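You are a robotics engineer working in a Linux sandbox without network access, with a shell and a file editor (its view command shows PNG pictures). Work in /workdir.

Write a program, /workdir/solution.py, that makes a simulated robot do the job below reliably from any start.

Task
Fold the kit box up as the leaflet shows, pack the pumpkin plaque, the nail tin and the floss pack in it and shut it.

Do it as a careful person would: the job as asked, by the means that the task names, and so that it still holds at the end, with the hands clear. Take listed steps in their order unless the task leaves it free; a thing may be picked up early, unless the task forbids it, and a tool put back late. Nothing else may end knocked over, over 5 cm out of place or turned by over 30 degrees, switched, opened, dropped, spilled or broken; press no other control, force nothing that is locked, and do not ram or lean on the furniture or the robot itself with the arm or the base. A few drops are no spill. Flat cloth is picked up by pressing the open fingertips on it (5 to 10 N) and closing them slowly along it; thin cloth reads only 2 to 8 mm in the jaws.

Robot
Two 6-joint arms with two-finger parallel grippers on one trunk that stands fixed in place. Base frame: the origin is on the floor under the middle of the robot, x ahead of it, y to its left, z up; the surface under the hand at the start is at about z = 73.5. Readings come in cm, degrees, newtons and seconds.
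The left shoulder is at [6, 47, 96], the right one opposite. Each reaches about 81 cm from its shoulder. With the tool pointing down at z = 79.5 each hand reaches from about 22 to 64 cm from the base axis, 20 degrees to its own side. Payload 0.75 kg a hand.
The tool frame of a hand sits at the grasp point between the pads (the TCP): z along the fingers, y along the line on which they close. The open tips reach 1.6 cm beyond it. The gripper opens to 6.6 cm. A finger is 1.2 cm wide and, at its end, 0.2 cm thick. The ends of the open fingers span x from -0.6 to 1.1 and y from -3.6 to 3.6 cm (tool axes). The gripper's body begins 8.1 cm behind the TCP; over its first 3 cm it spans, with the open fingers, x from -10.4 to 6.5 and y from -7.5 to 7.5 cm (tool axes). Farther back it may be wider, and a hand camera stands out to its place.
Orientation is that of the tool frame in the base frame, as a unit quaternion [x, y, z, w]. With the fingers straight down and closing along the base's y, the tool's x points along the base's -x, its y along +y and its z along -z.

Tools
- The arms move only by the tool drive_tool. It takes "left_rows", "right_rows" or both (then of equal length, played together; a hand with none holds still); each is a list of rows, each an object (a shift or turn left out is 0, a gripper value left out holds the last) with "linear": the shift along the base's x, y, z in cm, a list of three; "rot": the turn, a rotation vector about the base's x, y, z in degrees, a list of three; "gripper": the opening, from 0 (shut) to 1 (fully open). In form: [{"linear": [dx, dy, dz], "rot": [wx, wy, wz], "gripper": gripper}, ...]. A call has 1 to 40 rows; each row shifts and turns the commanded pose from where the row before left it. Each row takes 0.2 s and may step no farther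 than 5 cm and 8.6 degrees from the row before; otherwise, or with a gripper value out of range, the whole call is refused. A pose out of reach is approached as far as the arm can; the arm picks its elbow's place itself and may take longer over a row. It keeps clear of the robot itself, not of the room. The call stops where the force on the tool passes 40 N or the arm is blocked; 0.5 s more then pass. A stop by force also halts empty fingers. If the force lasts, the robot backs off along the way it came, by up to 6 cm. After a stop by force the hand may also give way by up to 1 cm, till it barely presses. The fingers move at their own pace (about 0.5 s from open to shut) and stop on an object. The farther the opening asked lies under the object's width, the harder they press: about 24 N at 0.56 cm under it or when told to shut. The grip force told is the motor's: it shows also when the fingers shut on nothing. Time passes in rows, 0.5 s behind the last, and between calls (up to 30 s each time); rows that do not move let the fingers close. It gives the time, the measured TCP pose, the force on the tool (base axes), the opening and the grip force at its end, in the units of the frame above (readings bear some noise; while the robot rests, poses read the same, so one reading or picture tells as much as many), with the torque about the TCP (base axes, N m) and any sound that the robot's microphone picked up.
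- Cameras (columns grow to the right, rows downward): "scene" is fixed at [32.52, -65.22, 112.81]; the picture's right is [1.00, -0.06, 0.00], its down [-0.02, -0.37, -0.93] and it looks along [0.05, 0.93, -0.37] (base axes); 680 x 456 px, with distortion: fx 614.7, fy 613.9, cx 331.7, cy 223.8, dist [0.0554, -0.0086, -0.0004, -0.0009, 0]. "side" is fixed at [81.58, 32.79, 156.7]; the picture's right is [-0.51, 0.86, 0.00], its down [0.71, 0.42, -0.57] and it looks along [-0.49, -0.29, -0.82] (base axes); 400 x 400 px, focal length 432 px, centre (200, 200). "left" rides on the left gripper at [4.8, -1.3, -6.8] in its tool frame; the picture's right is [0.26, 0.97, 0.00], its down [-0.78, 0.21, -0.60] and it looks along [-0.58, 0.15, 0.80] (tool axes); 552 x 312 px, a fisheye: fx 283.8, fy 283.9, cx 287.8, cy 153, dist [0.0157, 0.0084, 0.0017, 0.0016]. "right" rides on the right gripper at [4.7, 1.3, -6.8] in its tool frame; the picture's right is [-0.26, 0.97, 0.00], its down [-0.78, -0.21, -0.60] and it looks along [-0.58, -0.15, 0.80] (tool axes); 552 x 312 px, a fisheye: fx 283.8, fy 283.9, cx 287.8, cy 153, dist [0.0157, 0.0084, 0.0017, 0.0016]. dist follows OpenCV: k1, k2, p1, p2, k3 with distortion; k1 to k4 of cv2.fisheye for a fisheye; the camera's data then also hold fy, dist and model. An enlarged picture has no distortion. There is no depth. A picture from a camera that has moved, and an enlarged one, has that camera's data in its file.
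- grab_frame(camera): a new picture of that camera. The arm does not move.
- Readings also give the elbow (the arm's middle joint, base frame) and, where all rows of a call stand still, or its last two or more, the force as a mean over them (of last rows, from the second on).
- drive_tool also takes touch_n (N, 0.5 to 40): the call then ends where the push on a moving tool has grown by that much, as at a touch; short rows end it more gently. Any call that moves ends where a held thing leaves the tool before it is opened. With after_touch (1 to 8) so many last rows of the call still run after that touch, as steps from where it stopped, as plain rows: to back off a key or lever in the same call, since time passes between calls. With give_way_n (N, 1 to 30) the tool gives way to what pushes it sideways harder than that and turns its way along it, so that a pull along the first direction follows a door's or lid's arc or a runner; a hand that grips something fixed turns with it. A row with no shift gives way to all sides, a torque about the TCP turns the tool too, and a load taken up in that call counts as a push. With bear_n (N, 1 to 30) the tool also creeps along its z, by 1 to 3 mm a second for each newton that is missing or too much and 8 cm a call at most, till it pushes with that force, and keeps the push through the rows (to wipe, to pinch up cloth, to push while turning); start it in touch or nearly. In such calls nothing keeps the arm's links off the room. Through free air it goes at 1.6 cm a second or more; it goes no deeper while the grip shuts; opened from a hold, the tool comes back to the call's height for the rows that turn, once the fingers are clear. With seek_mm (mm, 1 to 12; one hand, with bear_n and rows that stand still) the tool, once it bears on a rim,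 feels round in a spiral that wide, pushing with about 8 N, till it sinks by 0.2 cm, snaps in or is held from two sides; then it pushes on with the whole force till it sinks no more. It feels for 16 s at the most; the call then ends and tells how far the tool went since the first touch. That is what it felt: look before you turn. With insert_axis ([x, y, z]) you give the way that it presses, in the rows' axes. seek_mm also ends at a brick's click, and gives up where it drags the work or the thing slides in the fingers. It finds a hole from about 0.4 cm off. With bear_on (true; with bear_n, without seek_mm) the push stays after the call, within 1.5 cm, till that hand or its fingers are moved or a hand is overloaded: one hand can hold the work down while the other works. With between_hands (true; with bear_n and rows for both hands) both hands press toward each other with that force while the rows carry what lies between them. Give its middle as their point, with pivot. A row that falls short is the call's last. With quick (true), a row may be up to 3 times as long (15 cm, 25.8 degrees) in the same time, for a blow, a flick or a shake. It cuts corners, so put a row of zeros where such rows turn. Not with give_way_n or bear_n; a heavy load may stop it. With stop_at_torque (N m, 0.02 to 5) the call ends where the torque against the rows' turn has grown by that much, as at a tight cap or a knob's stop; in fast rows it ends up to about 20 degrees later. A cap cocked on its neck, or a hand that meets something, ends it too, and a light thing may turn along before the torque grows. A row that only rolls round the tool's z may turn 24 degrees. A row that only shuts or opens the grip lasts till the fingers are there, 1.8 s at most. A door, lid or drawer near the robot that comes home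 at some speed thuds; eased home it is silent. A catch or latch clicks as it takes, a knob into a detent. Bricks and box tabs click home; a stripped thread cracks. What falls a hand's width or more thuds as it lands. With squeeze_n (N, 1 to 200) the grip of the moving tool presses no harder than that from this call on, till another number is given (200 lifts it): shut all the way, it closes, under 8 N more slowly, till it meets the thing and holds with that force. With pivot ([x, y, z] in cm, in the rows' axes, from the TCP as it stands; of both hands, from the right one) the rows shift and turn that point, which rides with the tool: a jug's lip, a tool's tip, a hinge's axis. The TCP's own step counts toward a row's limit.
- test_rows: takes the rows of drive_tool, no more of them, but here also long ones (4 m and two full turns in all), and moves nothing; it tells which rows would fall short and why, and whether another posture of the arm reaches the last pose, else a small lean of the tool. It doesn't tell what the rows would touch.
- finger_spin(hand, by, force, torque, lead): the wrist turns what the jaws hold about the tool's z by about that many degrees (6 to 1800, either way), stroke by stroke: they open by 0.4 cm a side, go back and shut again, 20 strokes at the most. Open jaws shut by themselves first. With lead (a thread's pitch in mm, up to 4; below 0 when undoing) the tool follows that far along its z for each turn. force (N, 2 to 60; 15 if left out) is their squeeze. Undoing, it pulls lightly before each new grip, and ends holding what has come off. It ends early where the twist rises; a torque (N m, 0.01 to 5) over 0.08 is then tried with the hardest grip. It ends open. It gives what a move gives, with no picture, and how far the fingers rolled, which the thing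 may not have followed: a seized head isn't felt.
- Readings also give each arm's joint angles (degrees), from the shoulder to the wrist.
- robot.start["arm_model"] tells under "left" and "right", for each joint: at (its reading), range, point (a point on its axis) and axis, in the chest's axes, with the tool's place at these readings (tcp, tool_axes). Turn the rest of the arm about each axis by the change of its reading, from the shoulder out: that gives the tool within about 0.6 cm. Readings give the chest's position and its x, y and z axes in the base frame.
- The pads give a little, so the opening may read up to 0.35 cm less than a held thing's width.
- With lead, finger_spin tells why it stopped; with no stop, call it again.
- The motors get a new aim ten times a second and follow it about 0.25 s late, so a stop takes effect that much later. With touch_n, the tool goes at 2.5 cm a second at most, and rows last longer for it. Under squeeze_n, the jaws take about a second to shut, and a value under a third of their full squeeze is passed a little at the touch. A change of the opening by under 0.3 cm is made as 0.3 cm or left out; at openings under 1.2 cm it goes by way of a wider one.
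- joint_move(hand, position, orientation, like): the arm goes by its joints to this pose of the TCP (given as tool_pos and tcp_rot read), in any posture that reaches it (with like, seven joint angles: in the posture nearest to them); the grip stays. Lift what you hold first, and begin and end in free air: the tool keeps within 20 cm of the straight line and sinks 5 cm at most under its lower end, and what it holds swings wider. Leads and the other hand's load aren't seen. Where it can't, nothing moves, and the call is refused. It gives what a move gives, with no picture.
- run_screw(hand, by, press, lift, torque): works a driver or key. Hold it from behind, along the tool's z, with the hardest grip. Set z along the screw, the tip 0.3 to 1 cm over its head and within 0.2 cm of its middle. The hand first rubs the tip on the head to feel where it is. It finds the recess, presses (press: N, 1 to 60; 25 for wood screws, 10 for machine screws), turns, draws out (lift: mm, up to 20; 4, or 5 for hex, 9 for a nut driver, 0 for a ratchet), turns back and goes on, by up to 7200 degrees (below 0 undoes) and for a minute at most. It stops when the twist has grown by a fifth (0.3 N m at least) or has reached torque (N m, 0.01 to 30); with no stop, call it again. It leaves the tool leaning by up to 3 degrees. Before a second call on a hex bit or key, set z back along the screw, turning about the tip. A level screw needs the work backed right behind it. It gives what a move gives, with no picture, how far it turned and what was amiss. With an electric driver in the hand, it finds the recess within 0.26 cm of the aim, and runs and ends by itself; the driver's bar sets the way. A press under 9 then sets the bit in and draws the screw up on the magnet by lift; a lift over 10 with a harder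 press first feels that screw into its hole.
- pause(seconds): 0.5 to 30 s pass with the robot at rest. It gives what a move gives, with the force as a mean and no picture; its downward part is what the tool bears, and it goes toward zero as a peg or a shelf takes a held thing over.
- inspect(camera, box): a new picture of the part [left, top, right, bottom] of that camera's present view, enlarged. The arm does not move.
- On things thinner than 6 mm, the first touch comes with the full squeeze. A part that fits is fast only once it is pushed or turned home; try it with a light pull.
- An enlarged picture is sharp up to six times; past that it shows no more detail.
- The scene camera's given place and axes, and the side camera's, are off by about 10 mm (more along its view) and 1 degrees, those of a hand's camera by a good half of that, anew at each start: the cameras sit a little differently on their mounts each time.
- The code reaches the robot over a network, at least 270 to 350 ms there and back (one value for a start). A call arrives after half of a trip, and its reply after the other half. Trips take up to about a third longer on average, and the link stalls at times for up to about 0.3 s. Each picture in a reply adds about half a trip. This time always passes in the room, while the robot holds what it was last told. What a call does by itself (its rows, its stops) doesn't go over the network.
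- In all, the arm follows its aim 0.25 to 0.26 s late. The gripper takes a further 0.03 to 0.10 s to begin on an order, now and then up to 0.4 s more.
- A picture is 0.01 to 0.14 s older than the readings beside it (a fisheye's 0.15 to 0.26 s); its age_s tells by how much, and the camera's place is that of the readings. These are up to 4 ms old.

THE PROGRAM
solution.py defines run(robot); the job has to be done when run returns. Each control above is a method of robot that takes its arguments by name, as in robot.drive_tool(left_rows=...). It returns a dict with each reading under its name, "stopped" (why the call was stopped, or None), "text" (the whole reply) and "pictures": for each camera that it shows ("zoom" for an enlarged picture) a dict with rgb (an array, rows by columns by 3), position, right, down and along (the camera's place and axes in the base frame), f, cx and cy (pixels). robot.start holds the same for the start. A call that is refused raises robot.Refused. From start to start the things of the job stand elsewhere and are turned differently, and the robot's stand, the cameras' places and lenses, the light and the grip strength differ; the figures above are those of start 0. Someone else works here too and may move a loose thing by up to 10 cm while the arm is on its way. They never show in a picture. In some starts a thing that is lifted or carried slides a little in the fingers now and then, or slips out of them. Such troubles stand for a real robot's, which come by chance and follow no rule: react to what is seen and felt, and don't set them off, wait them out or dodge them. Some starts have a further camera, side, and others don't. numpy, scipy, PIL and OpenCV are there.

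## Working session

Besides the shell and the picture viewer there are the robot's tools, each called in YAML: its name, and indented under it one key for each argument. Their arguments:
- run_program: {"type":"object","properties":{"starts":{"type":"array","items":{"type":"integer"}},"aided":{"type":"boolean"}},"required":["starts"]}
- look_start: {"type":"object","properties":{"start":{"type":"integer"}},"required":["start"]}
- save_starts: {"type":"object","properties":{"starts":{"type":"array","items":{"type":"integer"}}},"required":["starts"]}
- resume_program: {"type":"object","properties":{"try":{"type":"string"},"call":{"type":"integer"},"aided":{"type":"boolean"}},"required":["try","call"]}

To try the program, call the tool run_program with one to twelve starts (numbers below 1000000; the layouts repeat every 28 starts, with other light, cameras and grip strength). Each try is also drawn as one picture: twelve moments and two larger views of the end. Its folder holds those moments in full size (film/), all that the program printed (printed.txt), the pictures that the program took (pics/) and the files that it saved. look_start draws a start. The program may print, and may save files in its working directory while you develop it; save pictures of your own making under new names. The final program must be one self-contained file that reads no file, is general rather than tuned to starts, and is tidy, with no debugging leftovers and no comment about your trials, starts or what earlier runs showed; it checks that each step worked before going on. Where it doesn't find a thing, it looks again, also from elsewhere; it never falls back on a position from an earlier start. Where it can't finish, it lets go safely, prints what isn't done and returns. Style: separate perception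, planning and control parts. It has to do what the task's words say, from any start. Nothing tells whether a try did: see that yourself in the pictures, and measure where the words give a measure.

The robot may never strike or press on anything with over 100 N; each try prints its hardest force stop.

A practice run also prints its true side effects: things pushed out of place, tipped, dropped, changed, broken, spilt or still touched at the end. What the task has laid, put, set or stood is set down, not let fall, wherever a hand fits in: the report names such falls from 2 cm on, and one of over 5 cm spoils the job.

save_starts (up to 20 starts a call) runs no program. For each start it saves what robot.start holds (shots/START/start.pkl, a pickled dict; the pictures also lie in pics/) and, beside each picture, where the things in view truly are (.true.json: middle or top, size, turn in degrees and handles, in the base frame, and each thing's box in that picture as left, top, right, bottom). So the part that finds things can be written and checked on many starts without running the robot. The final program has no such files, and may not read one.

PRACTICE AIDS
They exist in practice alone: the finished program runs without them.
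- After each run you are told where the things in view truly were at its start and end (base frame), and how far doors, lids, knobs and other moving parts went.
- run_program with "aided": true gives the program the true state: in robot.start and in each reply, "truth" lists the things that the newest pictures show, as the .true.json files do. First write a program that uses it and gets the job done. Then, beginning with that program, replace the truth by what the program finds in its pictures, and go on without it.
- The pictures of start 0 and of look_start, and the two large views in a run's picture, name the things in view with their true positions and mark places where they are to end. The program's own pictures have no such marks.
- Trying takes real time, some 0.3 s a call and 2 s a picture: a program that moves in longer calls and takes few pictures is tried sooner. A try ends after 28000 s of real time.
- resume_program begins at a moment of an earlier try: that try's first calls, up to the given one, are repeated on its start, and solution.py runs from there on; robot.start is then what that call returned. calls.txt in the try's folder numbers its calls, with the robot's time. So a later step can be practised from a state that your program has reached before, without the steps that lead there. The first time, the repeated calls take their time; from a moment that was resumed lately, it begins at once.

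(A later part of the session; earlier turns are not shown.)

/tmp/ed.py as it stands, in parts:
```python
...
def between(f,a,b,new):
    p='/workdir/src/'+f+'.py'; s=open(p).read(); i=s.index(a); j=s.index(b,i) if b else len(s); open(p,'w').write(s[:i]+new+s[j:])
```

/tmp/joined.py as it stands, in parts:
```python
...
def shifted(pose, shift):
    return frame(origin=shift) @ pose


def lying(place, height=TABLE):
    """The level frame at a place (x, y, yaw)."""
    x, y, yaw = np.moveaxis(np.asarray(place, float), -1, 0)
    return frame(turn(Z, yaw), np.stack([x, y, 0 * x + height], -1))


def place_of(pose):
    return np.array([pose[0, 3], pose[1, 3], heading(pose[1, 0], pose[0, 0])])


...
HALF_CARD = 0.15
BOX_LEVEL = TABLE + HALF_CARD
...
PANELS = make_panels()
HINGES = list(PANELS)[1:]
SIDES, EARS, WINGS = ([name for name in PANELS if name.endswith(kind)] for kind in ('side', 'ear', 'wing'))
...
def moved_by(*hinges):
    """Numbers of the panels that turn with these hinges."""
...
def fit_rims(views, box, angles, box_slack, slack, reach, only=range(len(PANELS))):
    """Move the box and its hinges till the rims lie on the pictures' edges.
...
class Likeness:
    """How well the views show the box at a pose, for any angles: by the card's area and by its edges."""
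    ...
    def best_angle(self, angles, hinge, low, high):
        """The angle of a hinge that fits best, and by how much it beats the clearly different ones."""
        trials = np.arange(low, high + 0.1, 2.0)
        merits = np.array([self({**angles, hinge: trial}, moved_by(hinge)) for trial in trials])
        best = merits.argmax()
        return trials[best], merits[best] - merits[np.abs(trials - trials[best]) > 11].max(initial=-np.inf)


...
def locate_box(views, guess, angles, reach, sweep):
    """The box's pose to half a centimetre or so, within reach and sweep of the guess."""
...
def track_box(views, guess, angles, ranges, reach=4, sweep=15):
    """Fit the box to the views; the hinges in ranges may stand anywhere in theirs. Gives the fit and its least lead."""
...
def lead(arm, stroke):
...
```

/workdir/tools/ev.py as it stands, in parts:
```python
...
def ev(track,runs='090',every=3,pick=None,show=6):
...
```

```bash
cd /workdir && f() { cut -c1-150 runs/090_start$1/log.txt | grep -v "held thing" | grep -v WITHDRAW | awk -v a=$2 -v b=$3 '$1>=a && $1<=b'; echo; }; f 2 46 160; f 2 295 325; f 2 660 720; f 8 46 185; f 7 360 385; f 7 520 540; f 5 680 710; f 15 220 245
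```

```text
46 SETUP [27.8 21.1 -23.9] [0.0 -0.0 -1.1] [-0.0 0.1 -1.1] [-0.2 0.1 0.9] 141s
46 place [27.8 21.1 -23.9] -> [24.8 19.1 -23.9] -0.9 -> -0.4 -7.7
55 slide3 m0.6 e [-0.2 -0.3 -0.2] 0.64/167/99
55 place [24.8 18.6 -25.1] -> [24.8 18.6 -25.1] -0.4 -> -0.4 -7.5
75 scoop3 m-0.4 rs=15/15 ^31 e [0.1 -0.0 -0.7] 0.97/198/55
75 place [24.7 19.2 -25.6] -> [24.7 19.2 -25.6] -0.6 -> -0.6 -7.6
86 hoist3 m-0.6 rs=28/27 ^55 e [0.3 0.0 -0.5] 0.94/220/56
86 place [23.9 19.7 -26.3] -> [25.4 19.7 -26.3] -1.5 -> -0.9 -6.8
105 slide2 m-0.1 e [0.2 -0.0 -0.1] 0.06/11/99 0.12/34/99 0.09/60/3 0.13/127/7 0.96/222/99
105 place [25.9 19.6 -26.0] -> [25.9 19.6 -26.0] -0.8 -> -0.8 -6.3
117 hoist3 m-0.8 rs=39/38 ^74 e [0.2 -0.1 -0.4] 0.95/233/67
117 place [24.9 20.4 -27.3] -> [26.4 18.4 -27.3] -1.7 -> -0.6 -6.1
131 slide2 m0.9 e [0.1 0.0 -0.7] 0.28/66/99 0.21/72/99 0.11/84/2 0.91/1025/99
131 place [26.3 18.6 -26.5] -> [26.3 18.6 -26.5] -0.6 -> -0.6 -6.1
141 press19 m-0.2 rs=62/62 ^120 e [0.2 -0.1 -0.7] 0.87/199/67
141 place [25.8 18.8 -26.6] -> [34.8 24.8 45.4] -2.1 -> 4.6 2.9
148 lead13 m0.5 e [-0.0 -0.0 -0.7] 0.96/238/99
159 press21 m4.7 rs=77/79 ^140 e [-0.1 -0.2 0.0] 0.88/153/12

303 press18 m5.4 ls=70/72 lfe=77/76 ^141 e [0.1 -0.1 -0.9] 0.88/301/12 OFF rbe0/-8 rfe0/-8
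310 STOP stopped in row 2 (left hand): the force on the tool passed its limit at 49 N (the readings are from after the 
315 press13 m1.7 ls=83/84 lbe=24/23 ^51 e [0.0 0.0 -0.1] 0.86/285/9 OFF rbe0/-8
324 press14 m3.0 ls=82/84 lbe=37/36 ^76 e [-0.1 -0.1 0.1] 0.85/231/17 OFF rbe0/-8

667 press22 m2.0 lw=93/92 ^167 e [-0.1 0.2 -0.4] 0.83/364/11 OFF to90/84
669 left rw=38/39 ^39 e [0.0 0.0 -0.2] 0.89/347/12 OFF to90/84
669 place [30.9 11.5 -25.0] -> [42.9 15.5 39.0] -4.5 -> 1.4 1.3
676 lead11 m0.8 e [-0.0 -0.1 -0.4] 0.74/295/99 OFF to90/84
686 press18 m1.4 rw=65/67 ^126 e [-0.2 -0.1 -0.7] 0.82/270/28 OFF to90/84
691 STOP stopped in row 2 (left hand): the force on the tool passed its limit at 44 N (the readings are from after the 
696 press22 m1.5 rw=65/67 ^67 e [-0.2 -0.1 -0.6] 0.84/273/22 OFF to90/84
702 STOP stopped in row 8 (left hand): the force on the tool passed its limit at 42 N (the readings are from after the 
707 press22 m1.5 rw=66/68 ^103 e [-0.0 -0.1 -0.3] 0.83/204/26 OFF to90/84
717 press22 m1.9 rw=88/91 ^166 e [-0.2 -0.1 -0.3] 0.79/231/21 OFF lw93/73 to90/84

46 SETUP [28.3 8.9 44.4] [-0.1 -0.1 2.6] [-0.2 0.0 0.6] [-0.1 -0.2 0.6] 135s
67 scoop3 m5.5 rs=22/22 ^46 e [0.0 -0.1 -0.7] 1.00/276/81
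80 hoist3 m4.7 rs=32/34 ^70 e [0.1 -0.1 -0.4] 0.16/32/20 0.95/545/65
90 press20 m3.8 rs=59/61 ^120 e [0.1 -0.1 0.0] 0.93/251/90
102 press21 m2.1 rs=74/77 ^141 e [0.0 -0.1 -0.2] 0.08/19/23 0.77/375/99
112 press20 m1.7 rs=81/83 ^145 e [-0.1 -0.1 0.0] 0.95/253/79
112 place [26.7 7.3 43.4] -> [35.7 11.3 51.4] -3.9 -> 5.4 4.8
119 lead9 m6.4 e [0.1 -0.2 -0.2] 0.92/268/99
141 scoop3 m5.3 ls=21/21 ^48 e [-0.2 -0.2 -1.0] 0.92/317/73
152 hoist3 m5.2 ls=34/33 ^67 e [-0.1 -0.1 -0.6] 0.92/316/65
164 press20 m5.8 ls=58/61 ^114 e [-0.0 -0.1 -0.6] 0.09/30/3 0.78/531/99
175 press21 m6.1 ls=76/78 ^138 e [0.1 -0.1 -0.9] 0.91/292/57
185 press19 m6.4 ls=81/83 ^144 e [0.1 -0.2 -0.1] 0.91/283/56
185 place [36.7 13.6 51.3] -> [35.2 15.6 -20.7] -3.6 -> 4.5 4.5

369 press18 m1.2 rs=68/69 rbe=79/78 ^142 e [0.1 -0.2 -0.5] 0.94/228/13 OFF lfe77/62 lbe78/67
371 left ls=73/74 lfe=62/62 ^62 e [0.1 -0.2 -0.8] 0.86/299/20 OFF lbe78/67
374 STOP stopped in row 3 (left hand): the force on the tool passed its limit at 42 N (the readings are from after the 
379 press20 m5.3 ls=82/84 lfe=64/63 ^63 e [0.2 -0.1 -0.2] 0.84/279/10 OFF lbe78/67

522 lead7 m4.4 e [-0.0 -0.3 -0.2] 0.75/238/99
533 STOP stopped in row 1 (left hand): the force on the tool passed its limit at 43 N (the readings are from after the 
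540 scoop3 m2.3 lw=-1/0 ^0 e [-0.0 -0.0 -0.8] 0.87/267/4 0.86/445/51

695 scoop3 m5.2 fl=30/26 ^56 e [0.0 0.1 0.0] 0.56/170/13 0.81/517/15 OFF lw90/78
702 STOP stopped in row 6 (left hand): the force on the tool passed its limit at 43 N (the readings are from after the 
707 press20 m4.5 fl=34/38 ^53 e [-0.0 0.0 -0.1] 0.77/288/6 OFF lw90/78

236 STOP stopped in row 9 (left hand): the force on the tool passed its limit at 40 N (the readings are from after the 
241 scoop3 m2.1 in=31/27 ^58 e [-0.1 -0.0 -0.0] 0.84/195/21 OFF rfe0/-9 rbe0/-10 lfe0/-8
243 left ls=83/84 ^85 e [-0.1 0.1 -0.1] 0.84/204/57 OFF rfe0/-9 rbe0/-10 lfe0/-8
```

```bash
cd /workdir && f() { cut -c1-110 runs/090_start$1/log.txt | grep -v "held thing" | grep -v WITHDRAW | awk -v a=$2 -v b=$3 '$1>=a && $1<=b'; echo; }; f 0 645 826 | grep -v "    l " | grep -v "left [lr][sfb]" | grep -v "right e" | awk '{ if ($2=="r") { if (++c>4 && prev==substr($0,index($0,"|"),14)) next; prev=substr($0,index($0,"|"),14)} else c=0; print}'; for s in 1 2 4 5 6 7 8 9 12 15; do echo "start $s"; awk '/TRACE front top inner left/{p=1} p&&/ r /&&++k==2{print} p&&/SOUND/{print prev; getline; print; exit} {prev=$0}' runs/090_start$s/log.txt | cut -c1-100; done
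```

```text
646    r [-0.1 0.0 10.6] F -4 -6 1 | 34 1 68 85 84 92 92  | [0.3 0.3 1.0]
653 left fr=33/34 in=53/68 to=14/1 ^9 e [0.0 -0.0 -0.5] 0.45/146/1 0.41/366/57 0.81/911/14
673 left e [-0.0 0.0 -0.3] 0.85/326/99 OFF to14/1 in53/68
673 TRACE front top inner left side right side left front ear right front ear m2.1
679    r [-0.1 -7.2 4.3] F -2 -4 2 | 34 1 68 85 83 92 92  | [0.1 -0.1 0.0]
680    r [-1.2 1.9 4.0] F 3 2 8 | 12 0 67 92 83 87 92  | [0.1 -0.1 0.0]
683    r [-1.2 1.9 4.0] F 2 1 9 | 11 0 67 92 83 88 92  | [0.1 -0.1 0.0]
685    r [-1.2 1.8 4.0] F 3 2 15 | 12 0 67 92 83 88 92  | [0.1 -0.1 0.0]
695    r [-1.2 1.9 4.0] F 0 -6 25 | 11 0 68 92 83 88 84  | [0.1 -0.1 0.0]
702    r [-0.1 0.1 10.7] F -3 -7 1 | 21 0 64 85 83 88 84  | [0.0 -0.1 0.0]
720 left fr=21/21 in=43/64 to=19/0 ^9 e [0.1 -0.2 -0.0] 0.42/127/34 0.43/332/28 0.42/435/0 0.38/561/1 0.80/328
746 press20 m3.3 rs=73/73 rfe=95/96 ^166 e [0.1 -0.0 -1.0] 0.87/277/11 OFF to19/0 in43/64
757 press5 m5.5 rs=83/83 ^92 e [-0.0 -0.1 0.0] 0.89/329/30 OFF to19/0 in43/64
763 left e [0.0 0.0 0.0] 0.87/308/99 OFF to19/0 in43/64
763 TRACE front top inner m2.2
769    r [-0.1 -11.4 1.8] F -2 -2 3 | 21 0 64  | [0.1 -0.1 0.0]
770    r [-0.2 -0.6 6.9] F -5 -8 1 | 59 4 85  | [0.1 -0.1 0.0]
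771    r [-0.2 -8.8 10.7] F 1 -1 -2 | 29 1 68  | [0.1 -0.1 0.0]
775 left fr=25/29 in=55/68 ^85 e [0.1 0.0 0.0] 0.79/309/8 OFF to19/1
781 left e [0.1 0.0 0.1] 0.87/325/99 OFF to19/1 in55/68
781 TRACE front top inner left side right side left front ear right front ear m2.1
787    r [0.1 -5.5 0.5] F -3 -3 3 | 29 1 68 85 83 88 96  | [0.1 -0.1 0.0]
788    r [0.2 0.3 2.3] F 0 -11 5 | 108 1 68 64 64 150 151  | [0.2 -0.1 0.0]
791    r [-2.6 1.7 2.2] F -0 -0 1 | 58 1 68 68 68 92 94  | [-0.4 3.5 -2.0]
793    r [-2.8 1.2 0.9] F -0 -0 7 | 55 1 68 68 68 82 84  | [-0.4 3.5 -2.0]
795    r [-2.8 1.2 0.9] F -1 -1 10 | 53 1 68 68 68 72 74  | [-0.6 2.9 -2.0]
797    r [-2.8 1.2 0.9] F -1 -2 10 | 59 1 68 67 68 75 75  | [-0.8 2.2 -1.0]
801    r [-2.6 1.1 0.9] F -3 -4 15 | 58 1 68 67 67 75 74  | [-0.4 2.0 -2.0]
803    r [-2.5 1.1 0.9] F -2 -3 22 | 59 1 68 67 66 75 74  | [-0.3 1.9 -1.0]
810    r [0.0 -0.1 10.7] F -5 -6 0 | 62 1 68 68 67 77 78  | [2.3 0.1 -1.0]
811 STOP stopped in row 13 (right hand): the arm was blocked (hand on something outside); the commanded pose i
826 FAIL Trouble('the box is not as expected') [('experiment', 2135), ('work', 1994), ('fold_tray', 1933), ('l

start 1
494    r [-1.2 2.6 5.7] F 5 3 17 | 90 12 86 82 83 91 90  | [0.0 0.0 -0.0]
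506    l [-0.9 1.0 1.9] F -1 5 2 | 90 60 118 88 88 90 90  | [0.0 -0.5 -1.0]
507    r [-1.2 2.5 5.1] F 3 1 17 | 90 81 100 89 89 90 90  | [0.0 -0.5 -2.0]
start 2
493    r [-0.7 2.4 5.8] F 2 -1 15 | 87 12 89 83 84 89 90  | [0.1 0.0 0.0]
507    l [-0.7 0.7 1.8] F -2 6 2 | 90 59 121 88 88 90 90  | [0.1 -0.5 0.0]
508    r [-0.8 2.3 5.2] F 2 0 23 | 90 82 99 89 89 90 90  | [0.1 -0.5 0.0]
start 4
428    r [-0.7 2.5 5.8] F 3 1 17 | 91 13 85 82 82 91 91  | [0.0 0.0 -0.0]
440    l [-1.0 0.8 1.8] F -2 5 1 | 90 68 112 88 88 90 90  | [0.0 -0.5 -1.0]
441    r [-0.7 2.4 5.2] F 2 -1 18 | 90 81 100 89 89 90 90  | [0.0 -0.5 -1.0]
start 5
467    r [-0.9 2.5 5.7] F 1 -2 19 | 91 14 83 86 83 94 92  | [0.1 -0.1 -0.0]
480    r [-0.9 2.4 5.3] F -0 -2 20 | 90 58 117 88 88 90 90  | [0.1 -0.4 -0.0]
481    l [-0.6 0.8 2.1] F -2 5 1 | 90 81 99 89 89 90 90  | [0.1 -0.4 -0.0]
start 6
476    r [-0.8 2.7 5.6] F 3 -1 16 | 91 13 84 83 84 96 98  | [0.0 0.0 0.0]
490    l [-0.8 0.9 1.7] F -2 11 2 | 90 62 117 88 88 90 90  | [-0.0 -0.2 -1.0]
491    r [-1.0 2.8 5.0] F 4 1 23 | 90 82 98 89 89 90 90  | [-0.0 -0.3 -1.0]
start 7
461    r [-0.9 2.4 5.6] F 6 2 17 | 84 12 92 83 83 89 89  | [0.0 0.0 0.0]
475    l [-0.9 0.8 1.8] F -1 6 3 | 91 58 121 89 89 90 90  | [-0.1 -0.3 0.0]
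476    r [-1.0 2.3 5.0] F 2 -2 22 | 90 81 99 89 89 90 90  | [-0.1 -0.4 0.0]
start 8
447    r [-0.9 2.7 5.7] F 2 -1 18 | 85 12 91 84 86 92 92  | [0.0 0.0 -0.0]
461    l [-0.8 0.8 1.8] F -2 9 3 | 90 75 105 89 89 90 90  | [-0.1 -0.3 -0.0]
462    r [-1.0 2.5 5.1] F 2 -2 26 | 90 80 100 89 89 90 90  | [-0.1 -0.3 -0.0]
start 9
446    r [-0.5 2.3 5.7] F 1 -2 18 | 91 13 86 84 82 92 91  | [0.0 0.0 -0.0]
459    r [-0.5 2.3 5.3] F 3 2 17 | 90 68 112 88 88 90 90  | [-0.0 -0.4 -0.0]
460    l [-0.6 0.7 1.9] F -2 7 1 | 90 81 100 89 89 90 90  | [-0.0 -0.5 -0.0]
start 12
459    r [-0.8 2.3 5.9] F 1 -2 19 | 84 12 92 85 84 92 90  | [0.0 0.0 0.0]
472    r [-0.9 2.3 5.5] F -1 -5 21 | 90 61 118 90 90 90 90  | [-0.1 -0.3 0.0]
473    l [-0.7 0.6 1.9] F -3 9 4 | 90 80 100 90 90 90 90  | [-0.1 -0.4 0.0]
start 15
462    r [-0.7 2.7 5.7] F 4 -2 18 | 91 14 83 84 84 100 100  | [0.0 0.0 0.0]
476    l [-0.7 0.9 1.6] F -2 10 1 | 90 76 104 89 89 90 90  | [-0.1 -0.4 0.0]
477    r [-0.9 2.7 5.1] F 2 -1 22 | 90 81 100 89 89 90 90  | [-0.1 -0.4 0.0]
```

```bash
cd /workdir && cat tools/why.py; cat src/b_robot.py; cat src/d_h_room.py; cat tools/dry.py
```

```text
def why(P,side,stroke,box):
    poses=box@stroke.poses(); q=P.arms[side].calibration.readings(poses); balls=hand_balls(stroke.opening)
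    c=P.distance(apply(poses[...,None,:,:],balls[:,:3]))-balls[:,3]
    j=np.minimum(q-(-170,-100,26,-160,20,-170),(170,68,172,160,122,170)-q)/4; L=leeway(side,q,20)
    n,b=np.unravel_index(c.argmin(),c.shape); m,k=np.unravel_index(j.argmin(),j.shape)
    return f"clear {c.min():.1f}(p{n} b{b}) joint {j.min():.1f}(p{m} q{k+1}) body {L.min():.1f}"


# ---------------------------------------------------------------- the arms
# A hand's pose is that of the frame between the fingers' ends, with the tool's axes.
SIGN = {'left': -1, 'right': 1}
UPPER_ARM, UPPER_BEND, FOREARM, WRIST_TO_TCP = 30.59, 11.23, 30.0, 20.0
BEAM_EDGE, BEAM_TOP, BEAM_BOTTOM, FOOT_RADIUS = 17.0, 82.5, 77.5, 11.0
ENDS = frame(origin=(0.36, 0, 1.41))
OPEN = 6.6


def shoulder(side):
    return np.array([6.0, -47.0 * SIGN[side], 96.0])


def links(side, q):
    """Axes of the six joints, a point on each, and the hand's pose."""
    s, top, q = SIGN[side], shoulder(side), np.moveaxis(q, -1, 0)
    swing = turn(Z, s * q[0])
    forearm = swing @ turn(Y, q[1] + q[2])
    rolled = forearm @ turn(Z, s * q[3])
    hand = rolled @ turn(Y, q[4]) @ turn(Z, s * q[5])
    elbow = top + (swing @ turn(Y, q[1] + UPPER_BEND))[..., 2] * UPPER_ARM
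    wrist = elbow + forearm[..., 2] * FOREARM
    axes = [s * Z, swing[..., 1], swing[..., 1], s * forearm[..., 2], rolled[..., 1], s * hand[..., 2]]
    return axes, [top, top, elbow, wrist, wrist, wrist], frame(hand, wrist + hand[..., 2] * WRIST_TO_TCP) @ ENDS


def joint_angles(side, hand):
    """The joints for a pose of the hand; beyond reach, those of the stretched arm."""
    s = SIGN[side]
    x, y, z = np.moveaxis(apply(hand @ inv(ENDS), -WRIST_TO_TCP * Z) - shoulder(side), -1, 0)
    span, swing, slant = np.sqrt(x * x + y * y + z * z), heading(y, x), heading(np.hypot(x, y), z)
    rise, drop = (np.degrees(np.arccos(np.clip((a * a + span * span - b * b) / (2 * a * span), -1, 1)))
                  for a, b in ((UPPER_ARM, FOREARM), (FOREARM, UPPER_ARM)))
    rest = turn(Y, -slant - drop) @ turn(Z, -swing) @ hand[..., :3, :3]
    roll, spin = heading(rest[..., 1, 2], rest[..., 0, 2]), heading(rest[..., 2, 1], -rest[..., 2, 0])
    bend = np.degrees(np.arccos(np.clip(rest[..., 2, 2], -1, 1)))
    return np.stack([s * swing, slant - rise - UPPER_BEND, rise + drop + UPPER_BEND, s * roll, bend, s * spin], -1)


def sag(q, shoulder_give, elbow_give):
    """How far the arm's weight bends its joints, from what they give with the arm stretched out."""
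    forearm = sin(q[..., 1] + q[..., 2])
    whole = (UPPER_ARM * sin(q[..., 1] + UPPER_BEND) + FOREARM * forearm) / 50
    return np.stack([shoulder_give * whole, elbow_give * forearm], -1) @ np.eye(6)[1:3]


def downward(yaw=0.0, lean=0.0, toward=0.0):
    """The hand's axes: fingers down and closing along y turned by yaw, then leant, the wrist toward that heading."""
    return turn(turn(Z, toward)[..., 1], lean) @ turn(Z, yaw) @ np.diag([-1.0, 1, -1])


def both_sides(balls):
    return np.array([(x, s * y, z, radius) for x, y, z, radius in balls for s in ((-1, 1) if y else (1,))])


def hand_balls(opening):
    """Balls (x, y, z, radius) that hold the hand's outermost parts."""
    y = opening / 2
    return both_sides([(0, y + 0.2, -0.4, 0.4), (0, y + 0.8, -2, 0.8), (-0.3, y + 1.4, -4.5, 1.4),
                       (-0.4, y + 2.1, -8, 2.2), (0, 5.8, -11.4, 2.0), (-8.8, 0, -12, 2.6), (4.6, 0.7, -9.4, 2.2),
                       (0, 0, -15, 4.2), (0, 0, -21.4, 4.5)])


GUARDED_BALLS = both_sides([(-0.2, 3.2, -2.7, 2.5), (-0.2, 3.3, -7.0, 3.8), (-0.3, 4.3, -10.3, 4.3),
                            (-9.4, 1.1, -12.1, 3.2), (-6.0, 0, -13.0, 3.0), (4.6, 1.1, -9.4, 2.4), (2.9, 0, -13.2, 3.4)])


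def leeway(side, q, least_bend):
    """How far the arm is from its joints' ends, its singular poses and the room it keeps round the robot; about in cm."""
    centres = apply(links(side, q)[2][..., None, :, :], GUARDED_BALLS[:, :3])
    ahead, above = centres[..., 0] - BEAM_EDGE, centres[..., 2] - BEAM_TOP
    beam = np.hypot(np.maximum(ahead, 0), np.maximum(above, 0)) + np.minimum(np.maximum(ahead, above), 0)
    foot = norm((centres - shoulder(side))[..., :2], axis=-1) - FOOT_RADIUS
    joints = np.minimum(q - (-170, -100, 26, -160, least_bend, -170), (170, 68, 172, 160, 122, 170) - q) / 4
    return np.minimum(joints.min(-1), (np.minimum(beam, foot) - GUARDED_BALLS[:, 3]).min(-1) - 0.6)


def finger_hull(sign, opening):
    depth = np.linspace(0, 8.5, 7)[:, None]
    edges = [((-0.5, 0, 0), (-0.36, 0.06, -1)), ((0.5, 0, 0), (0.25, 0.06, -1)),
             ((-0.5, 0.2, 0), (-0.36, 0.5, -1)), ((0.5, 0.2, 0), (0.25, 0.5, -1))]
    return (np.vstack([start + depth * way for start, way in edges]) + Y * opening / 2) * (1, sign, 1)


def finger_outline():
    """Points on the open fingers' outline near their ends, as the hand's camera sees it, and its direction there."""
    depth, across = np.linspace(0.3, 2.5, 8)[:, None], np.linspace(-0.3, 0.3, 4)[:, None]
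    far, near = np.array([-0.35, 0.095, -1]), np.array([0.197, 0.45, -1])
    points = np.vstack([depth * far - 0.485 * X, across * X, depth * near + (0.485, 0.2, 0)]) + 3.26 * Y
    ways = np.vstack([0 * depth - far, 0 * across + X, 0 * depth + near])
    return np.vstack([points, points * (1, -1, 1)]), np.vstack([ways, ways * (-1, 1, -1)])


# ---------------------------------------------------------------- what else stands on the table
TALLEST, LOW = 27.0, 5.0


def is_mat(rgb, brightest=1.35):
    """The dark grey mat, or the green one beside it."""
    grey = (rgb.mean(-1) < brightest * MAT_GREY) & (np.ptp(rgb, axis=-1) < 0.2 * rgb.mean(-1))
    return grey | (rgb.mean(-1) > 0.8 * MAT_GREY) & (rgb[..., 1] > 1.06 * rgb[..., ::2].max(-1))


def is_pale(rgb):
    red, green = rgb[..., 0], rgb[..., 1]
    return (rgb.min(-1) > 1.5 * MAT_GREY) & (green > 0.9 * red) & (green < 1.1 * red)


def large_parts(mask, least):
    """The numbered regions of a mask; those of fewer pixels are left out."""
    labels, _ = ndimage.label(mask)
    return labels * (np.bincount(labels.ravel()) > least)[labels]


def sheets_in(view):
    """Where a view shows large pale things such as the leaflet; nothing else on the table stands tall."""
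    labels, mask = large_parts(is_pale(view.rgb) & ~is_card(view.rgb), 500), np.zeros(view.hidden.shape, np.uint8)
    for label in np.unique(labels)[1:]:
        cv2.fillPoly(mask, [cv2.convexHull(np.argwhere(labels == label)[:, ::-1].astype(np.int32))], 1)
    return cv2.dilate(cv2.morphologyEx(mask, cv2.MORPH_CLOSE, np.ones((31, 31))), np.ones((7, 7))) > 0


class Room:
    """Heights of the obstacles over the table, and distances from them. What has not been seen counts as tall."""
    CELL, CORNER, SHAPE = 0.5, np.array([0, -50, TABLE]), (160, 240, 64)

    def __init__(self, heights=TALLEST):
        self.heights = np.broadcast_to(heights, self.SHAPE[:2])
        x, _, z = np.ix_(*self.ticks())
        solid = np.where(x > BEAM_EDGE + 3, z - TABLE < self.heights[..., None],
                         (x <= BEAM_EDGE) & (z >= BEAM_BOTTOM) & (z <= BEAM_TOP))
        self.field = self.CELL * (ndimage.distance_transform_edt(~solid) - ndimage.distance_transform_edt(solid))

    @classmethod
    def ticks(cls):
        return [start + cls.CELL * np.arange(count) for start, count in zip(cls.CORNER, cls.SHAPE)]

    @classmethod
    def heights_from(cls, view, known):
        """How high things may be, as the view shows the mat behind them; known are polygons that count as mat."""
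        bare = cv2.morphologyEx(np.uint8(is_mat(cv2.blur(view.rgb, (3, 3)), 1.7)), cv2.MORPH_OPEN, np.ones((7, 7)))
        for polygon in known:
            corners = view.pixels(apply(inv(view.camera), np.linspace(polygon, np.roll(polygon, -1, 0), 6, axis=1)))
            corners = [corners.reshape(-1, 2).round().astype(np.int32)]
            cv2.polylines(cv2.fillPoly(bare, corners, 1), corners, True, 1, 9)
        bare = cv2.morphologyEx(bare, cv2.MORPH_CLOSE, np.ones((7, 7)))
        bare, low = (large_parts(mask & ~view.hidden, 3000) > 0 for mask in (bare > 0, ~sheets_in(view)))
        levels = np.array([0, 1, 2, 3, 4, 5, 6, 8, 10, 13, 16, 20])
        pixels = view.pixels(apply(inv(view.camera), grid(*cls.ticks()[:2], TABLE + levels)))
        u, v = np.moveaxis(np.clip(pixels, 0, view.size - 1).round().astype(int), -1, 0)
        return np.where(view.sees(pixels) & (bare[v, u] | low[v, u] & (levels >= LOW)), levels, TALLEST).min(-1)

    def distance(self, points):
        cells = np.clip((points - self.CORNER) / self.CELL, 0, np.array(self.SHAPE) - 1).round().astype(int)
        return self.field[tuple(np.moveaxis(cells, -1, 0))]
import os
def planners():
    for r in setups():
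        H,box,items=pickle.load(open('/tmp/H2_%s.pkl'%r['run'],'rb'))
        P=Planner({s:FakeArm(s,r['cals'][s]) for s in SIGN}); P.room=Room(ndimage.grey_opening(H[1],6)); P.items={i:items[i.name] for i in ITEMS if i.name in items}; yield r['run'][4:],P,box
def dry(name,P,box):
    job=Job.__new__(Job); job.arms=P.arms; job.planner=P; job.locked=False; job.packed=[]; job.shut=False; out=[name]; low=[]
    class C:
        floor=TABLE+8
        def perform(s,st,base):
            m=P.margins('left',[st],base)[0]; rt=P.route('left',base@st.entry[0].pose,s.floor); P.arms['left'].q=P.arms['left'].calibration.readings(base@st.work[-1].pose@frame(origin=-7*Z))
            r=P.margin('left',np.array(rt[1:]),least_bend=0) if len(rt)>1 else 9
            if st.kind in('lead','slide'): out.append(f"{st.kind}{m:.1f}{place_of(job.lookout.box).round()}")
            elif m<.6: out.append(f'!{st.kind}{m:.1f}')
            if r<0: out.append(f'route{r:.1f}')
        def crease_front(s,b,boxes): out.append(f"CREASE {P.margins('left',[pinning()],boxes['left'])[0]:.1f} {P.margins('right',[b],boxes['left'])[0]:.1f}{place_of(job.lookout.box).round()}")
        def lock_front(s,b,boxes): out.append(f"FRONT {P.margins('left',[pushing_inner_wall()],boxes['left'])[0]:.1f} {P.margins('right',[b],boxes['left'])[0]:.1f}{place_of(job.lookout.box).round()}"); return True
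        def shut_lid(s,a,b,c,boxes): out.append(f"LID {P.margins('left',[a,b],boxes['left']).round(1)} {P.margins('right',[c],boxes['left'])[0]:.1f}{place_of(job.lookout.box).round()}")
    job.crew=C(); job.lookout=Lookout.__new__(Lookout); job.lookout.box=box; job.lookout.angles=dict(FLAT); job.lookout.fresh=set(); job.lookout.observe=lambda *a:None
    t=time.time(); job.fold_tray(); job.fold_lid(); out.append('|'); job.make_room([('left', setting_down(ITEMS[0]))], wishes=[('left', setting_down(o)) for o in ITEMS], berth=8); out.append('HAUL '+' '.join(f'{P.haul(i,job.lookout.box).margin:.1f}' for i in P.items)+str(place_of(job.lookout.box).round())); P.items.clear(); job.shut_lid(); print(*out,round(time.time()-t),flush=True)
for a in planners():
    if sys.argv[2:] and a[0][5:] not in sys.argv[2:]: continue
    if os.fork()==0: dry(*a); os._exit(0)
while True:
    try: os.wait()
    except ChildProcessError: break
```

```bash
cd /workdir && cat src/b_model.py | sed -n 1,108p; cat tools/ed.py; sed -n 1,92p src/a_geom.py | grep -A3 "^def " | grep -E "^def|\"\"\""
```

```text
# ---------------------------------------------------------------- the kit box
# Box frame: origin in the middle of the base, at half the card's thickness; y points to the lid.
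HALF_CARD = 0.15
BOX_LEVEL = TABLE + HALF_CARD


class Panel:
    """A stiff piece of the blank; hinge, outward direction and outline are given for the flat blank."""

    def __init__(self, parent, hinge, outward, outline):
        self.parent = parent
        self.hinge, self.outward = np.r_[hinge, 0.0], np.r_[outward, 0.0]
        self.axis = np.cross(self.outward, Z)
        corners = np.array(outline, float)
        self.corners = corners if cv2.contourArea(corners.astype(np.float32), True) > 0 else corners[::-1]
        self.outline = np.c_[self.corners, np.zeros(len(corners))]
        self.depth = np.max((corners - hinge) @ outward)
        self.frame = frame(np.column_stack([-self.outward, np.cross(Z, -self.outward), Z]), self.hinge)

    def holds(self, xy):
        a, b = self.corners, np.roll(self.corners, -1, 0)
        x, y = xy[:, :1], xy[:, 1:2]
        crossing = a[:, 0] + (y - a[:, 1]) * (b[:, 0] - a[:, 0]) / (b[:, 1] - a[:, 1] + 1e-12)
        return (((a[:, 1] > y) != (b[:, 1] > y)) & (x < crossing)).sum(1) % 2 == 1


def mirrored(half):
    return half + [(-x, y) for x, y in half[::-1]]


def make_panels():
    panels = {
        'base': Panel(None, (0, 0), (1, 0), mirrored([(7.65, -7.65), (7.65, 7.65)])),
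        'front': Panel('base', (0, -7.65), (0, -1), mirrored([(7.8, -7.65), (7.8, -12.96)])),
        'top': Panel('front', (0, -12.96), (0, -1), mirrored([(7.35, -12.96), (7.33, -13.64)])),
        'inner': Panel('top', (0, -13.64), (0, -1), mirrored(
            [(7.33, -13.64), (7.08, -18.62), (5.99, -18.62), (5.7, -18.9), (2.7, -18.9), (2.4, -18.62)])),
        'back': Panel('base', (0, 7.65), (0, 1), mirrored([(7.67, 7.65), (7.67, 12.95)])),
        'lid': Panel('back', (0, 12.95), (0, 1), mirrored([(7.28, 12.95), (7.28, 27.2)])),
        'flap': Panel('lid', (0, 27.2), (0, 1), mirrored([(6.72, 27.2), (5.6, 31.62)])),
    }
    panels['inner'].depth = 4.98
    side = [(7.65, -7.35), (12.97, -7.35), (12.97, 7.35), (7.65, 7.35)]
    ear = [(8.0, 7.35), (12.78, 7.35), (12.78, 11.2), (11.8, 13.21), (8.0, 13.21)]
    wing = [(7.28, 13.44), (8.12, 13.62), (8.96, 14.15), (9.93, 15.18), (10.88, 16.62), (11.73, 18.32),
            (11.73, 24.75), (7.28, 26.48)]
    for name, s in (('left', -1), ('right', 1)):
        panels[name + ' side'] = Panel('base', (7.65 * s, 0), (s, 0), np.multiply(side, (s, 1)))
        panels[name + ' wing'] = Panel('lid', (7.14 * s, 21.5), (s, 0), np.multiply(wing, (s, 1)))
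        for end, t in (('front', -1), ('back', 1)):
            panels[f'{name} {end} ear'] = Panel(
                name + ' side', (12.8 * s, 7.35 * t), (0, t), np.multiply(ear, (s, t)))
    return panels


PANELS = make_panels()
HINGES = list(PANELS)[1:]
SIDES, EARS, WINGS = ([name for name in PANELS if name.endswith(kind)] for kind in ('side', 'ear', 'wing'))
FRONT_EARS, BACK_EARS = EARS[::2], EARS[1::2]
SLOTS = [Panel('base', (0, 0), (1, 0), np.multiply([(2.36, -7.23), (6.04, -7.23), (6.04, -6.77), (2.36, -6.77)], (s, 1)))
         for s in (-1, 1)]
FLAT = dict.fromkeys(HINGES, 0.0)


def panel_frames(angles):
    """For each panel, the frame that takes its flat coordinates to the box frame."""
    frames = {'base': np.eye(4)}
    rotations = turn([PANELS[name].axis for name in HINGES], np.array([angles[name] for name in HINGES]))
    for name, rotation in zip(HINGES, rotations):
        panel = PANELS[name]
        frames[name] = frames[panel.parent] @ frame(rotation, panel.hinge - rotation @ panel.hinge)
    return frames


def panel_outlines(angles):
    return [apply(pose, PANELS[name].outline) for name, pose in panel_frames(angles).items()]


def moved_by(*hinges):
    """Numbers of the panels that turn with these hinges."""
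    names = list(hinges)
    for name, panel in PANELS.items():
        if panel.parent in names:
            names.append(name)
    return [list(PANELS).index(name) for name in names]


def make_borders(spacing=0.4):
    """Points along the panels' borders: panel number, flat position, outward normal, and whether it is a cut."""
    parts = []
    for owner, corners in list(enumerate(p.corners for p in PANELS.values())) + [(0, s.corners[::-1]) for s in SLOTS]:
        for a, b in zip(corners, np.roll(corners, -1, 0)):
            count = int(norm(b - a) / spacing)
            xy = a + np.outer((np.arange(count) + 0.5) / max(count, 1), b - a)
            normal = unit(np.array([b[1] - a[1], a[0] - b[0], 0]))
            beyond = xy + 0.12 * normal[:2]
            cut = ~np.any([p.holds(beyond) for p in PANELS.values()], 0) | np.any([s.holds(beyond) for s in SLOTS], 0)
            parts.append((np.full(count, owner), np.c_[xy, np.zeros(count)], np.tile(normal, (count, 1)), cut))
    return [np.concatenate(column) for column in zip(*parts)]


BORDER_OWNER, BORDER_POINT, BORDER_NORMAL, BORDER_CUT = make_borders()


def border_frames(frames):
    return np.array(list(frames.values()))[BORDER_OWNER]
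import re
def sub(f,a,b,n=1):
    p='/workdir/src/'+f+'.py'; s=open(p).read(); assert s.count(a)>=1,(f,a[:60]); assert n!=1 or s.count(a)==1,(f,'many',a[:60]); open(p,'w').write(s.replace(a,b))
def between(f,a,b,new):
    p='/workdir/src/'+f+'.py'; s=open(p).read(); i=s.index(a); j=s.index(b,i) if b else len(s); open(p,'w').write(s[:i]+new+s[j:])
def cos(degrees):
def sin(degrees):
def heading(y, x):
def unit(vectors):
def turn(axis, degrees):
def rotvec(matrix):
def frame(rotation=np.eye(3), origin=(0, 0, 0)):
def apply(pose, points):
def twist(six):
    """The frame given by a shift and a rotation vector."""
def untwist(pose):
def about(point, axis, degrees):
def shifted(pose, shift):
def lying(place, height=TABLE):
    """The level frame at a place (x, y, yaw)."""
def place_of(pose):
def grid(*ranges):
def block_distance(pose, half, points):
    """Signed distance of the points from a cuboid of these half sizes that hangs from the origin of a frame."""
```

```bash
cd /workdir && cat > /tmp/ed1.py <<'E'
from ed import *
between('d_fit','def track_box','def doubt_left','''def track_box(views, guess, angles, ranges, reach=4, sweep=15):
    """Fit the box to the views; the hinges in ranges may stand anywhere in theirs. Gives the fit and its least lead."""
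    known = [n for n in range(len(PANELS)) if n not in moved_by(*ranges)]
    slack = {name: 3 for name in HINGES if angles[name] or angles.get(PANELS[name].parent) and name in EARS}
    shapes = [angles] + [{**angles, **{hinge: low + 10 for hinge, (low, _) in ranges.items()}}] * bool(ranges)
    starts = [guess] + [locate_box(views, guess, shape, reach, sweep)[0] for shape in shapes]
    fit = max((fit_rims(views, shifted(start, HALF_CARD * Z), angles, [0.7, 0.7, 0.1, 0.25, 0.25, 2], slack, 9, known)
               for start in starts), key=lambda fit: fit.count)
    pairs = itertools.product(*[np.arange(low + 5, high, 14) for low, high in list(ranges.values())[:2]])
    shapes = [angles] + [{**angles, **dict(zip(ranges, pair))} for pair in pairs if len(pair) > 1]
    angles, leads = dict(max(shapes, key=Likeness(views, fit.box))), {}
    for _ in range(1 + (len(ranges) > 1)):
        likeness = Likeness(views, fit.box)
        for hinge, (low, high) in ranges.items():
            angles[hinge], leads[hinge] = likeness.best_angle(angles, hinge, low, high)
        fit = fit_rims(views, fit.box, angles, [0.4, 0.4, 0.1, 0.2, 0.2, 1.5], {**slack, **dict.fromkeys(ranges, 4)}, 6)
        angles.update({hinge: fit.angles[hinge] for hinge in ranges})
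    return fit._replace(box=lying(place_of(fit.box), BOX_LEVEL), angles=angles), min(leads.values(), default=np.inf)


''')
E
PYTHONPATH=tools python3 /tmp/ed1.py; cat > /tmp/a2.py <<'E'
exec(open('tools/ev.py').read())
def tr(views,guess,angles,ranges,*a):
    ranges={k:v for k,v in ranges.items() if k!='top'}
    if 'front' in ranges and 'inner' in ranges: angles={**angles,'top':0}
    if len(ranges)>4: ranges={k:v for k,v in ranges.items() if k in ('back','lid') or k in('front','inner') and angles['top']<80}
    if 'left back ear' in ranges: ranges['left back ear']=(min(ranges['left back ear'][0],-45 if angles['left back ear']<25 else 99),ranges['left back ear'][1])
    return track_box(views,guess,angles,ranges,*a)
k=[0]
def pick(r): k[0]+=1; return k[0]%6==int(sys.argv[2]) or sys.argv[2]=='0' and 'back' in r['ranges']
ev(tr,pick=pick)
E
export OMP_NUM_THREADS=1; tools/py /tmp/a2.py 0 > /tmp/o0 & tools/py /tmp/a2.py 3 > /tmp/o1; wait; cat /tmp/o0 /tmp/o1 | sed 's/np.float64//g'
```

```text
start0 657 1 [-0.04 -0.06 -0.18] 0.83 327 lead 0 lfe 102/92
start1 891 1 [0.02 0.64 0.14] 0.84 244 lead 55 ba 96/88 li 81/94
start12 269 1 [ 0.11 -0.12  0.13] 0.92 298 lead 3 ls 91/85
start12 482 1 [-0.04 -0.11 -0.57] 0.87 242 lead 3 lbe 76/69
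start12 884 1 [ 0.02 -0.61  0.22] 0.85 277 lead 58 li 100/94
start15 920 1 [-0.05 -0.16 -0.04] 0.90 331 lead 86 ba 21/29 li 10/-1
start15 922 2 [-0.09 -0.07 -0.33] 0.77 710 lead 117 li 7/-1
start15 924 3 [-0.15  1.53 -0.28] 0.51 604 lead 17 fr 75/90 to 0/89 in 55/90 ba 5/29 li 35/-1
start15 926 4 [-0.2   2.15 -0.08] 0.46 772 lead 23 fr 68/90 to 0/89 in 63/90 ba 6/29 li 39/-1
start15 931 1 [-0.07 -0.15  0.16] 0.80 261 lead 37 ba 19/29 li 16/-1
start15 935 3 [-0.15 -0.11 -0.2 ] 0.65 752 lead 7 to 0/89 ba 13/29 li 21/-1
start15 937 4 [-0.13 -0.08  0.04] 0.70 1138 lead 11 to 0/89 ba 18/29 li 12/-1
start2 938 1 [ 0.09  0.54 -0.07] 0.86 229 lead 60 li 83/93
start5 324 1 [-0.06  0.06  0.43] 0.87 257 lead 8 lbe 84/78
start5 876 1 [0.32 0.72 0.28] 0.83 262 lead 48 ba 94/88 li 84/94
start7 876 1 [ 0.44 -0.42 -0.07] 0.89 301 lead 66
start8 940 1 [-0.1   0.62 -0.67] 0.74 202 lead 26 ba 98/88 li 78/93
188 pose med [0.07 0.07 0.27 0.85] p95 [0.24 0.35 0.69] 102s
{'side': ((-0.6), (1.8)), 'ear': ((0.4), (3.8)), 'front': ((-1.0), (14.7)), 'inner': ((-1.2), (26.8)), 'top': ((-89.4), (89.4)), 'wing': ((-1.3), (4.1)), 'back': ((-4.9), (19.4)), 'lid': ((5.0), (29.2)), 'flap': ((-1.0), (2.0))}
start0 824 3 [-31.73  63.25  -5.12] 0.03 9 lead 7 fr 93/78 in 20/67 ls 84/68 lbe 62/34 rs 83/67 rfe 95/84
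start12 884 1 [ 0.02 -0.61  0.22] 0.85 277 lead 58 li 100/94
start5 693 1 [-0.13  0.19 -3.01] 0.56 171 lead 13
start5 876 1 [0.32 0.72 0.28] 0.83 262 lead 48 ba 94/88 li 84/94
start6 694 3 [-0.19 -0.01 -0.23] 0.69 666 lead 1 to 0/87 lw 97/78
start8 100 1 [ 0.15 -0.05  0.05] 0.60 124 lead 20
174 pose med [0.07 0.06 0.29 0.85] p95 [0.23 0.28 0.78] 80s
{'side': ((-0.7), (2.1)), 'inner': ((-1.5), (5.2)), 'ear': ((1.0), (2.8)), 'front': ((-0.7), (3.7)), 'top': ((-1.2), (61.4)), 'wing': ((-1.4), (4.0)), 'flap': ((-1.8), (2.9)), 'back': ((-3.3), (6.1)), 'lid': ((2.7), (9.3))}
```

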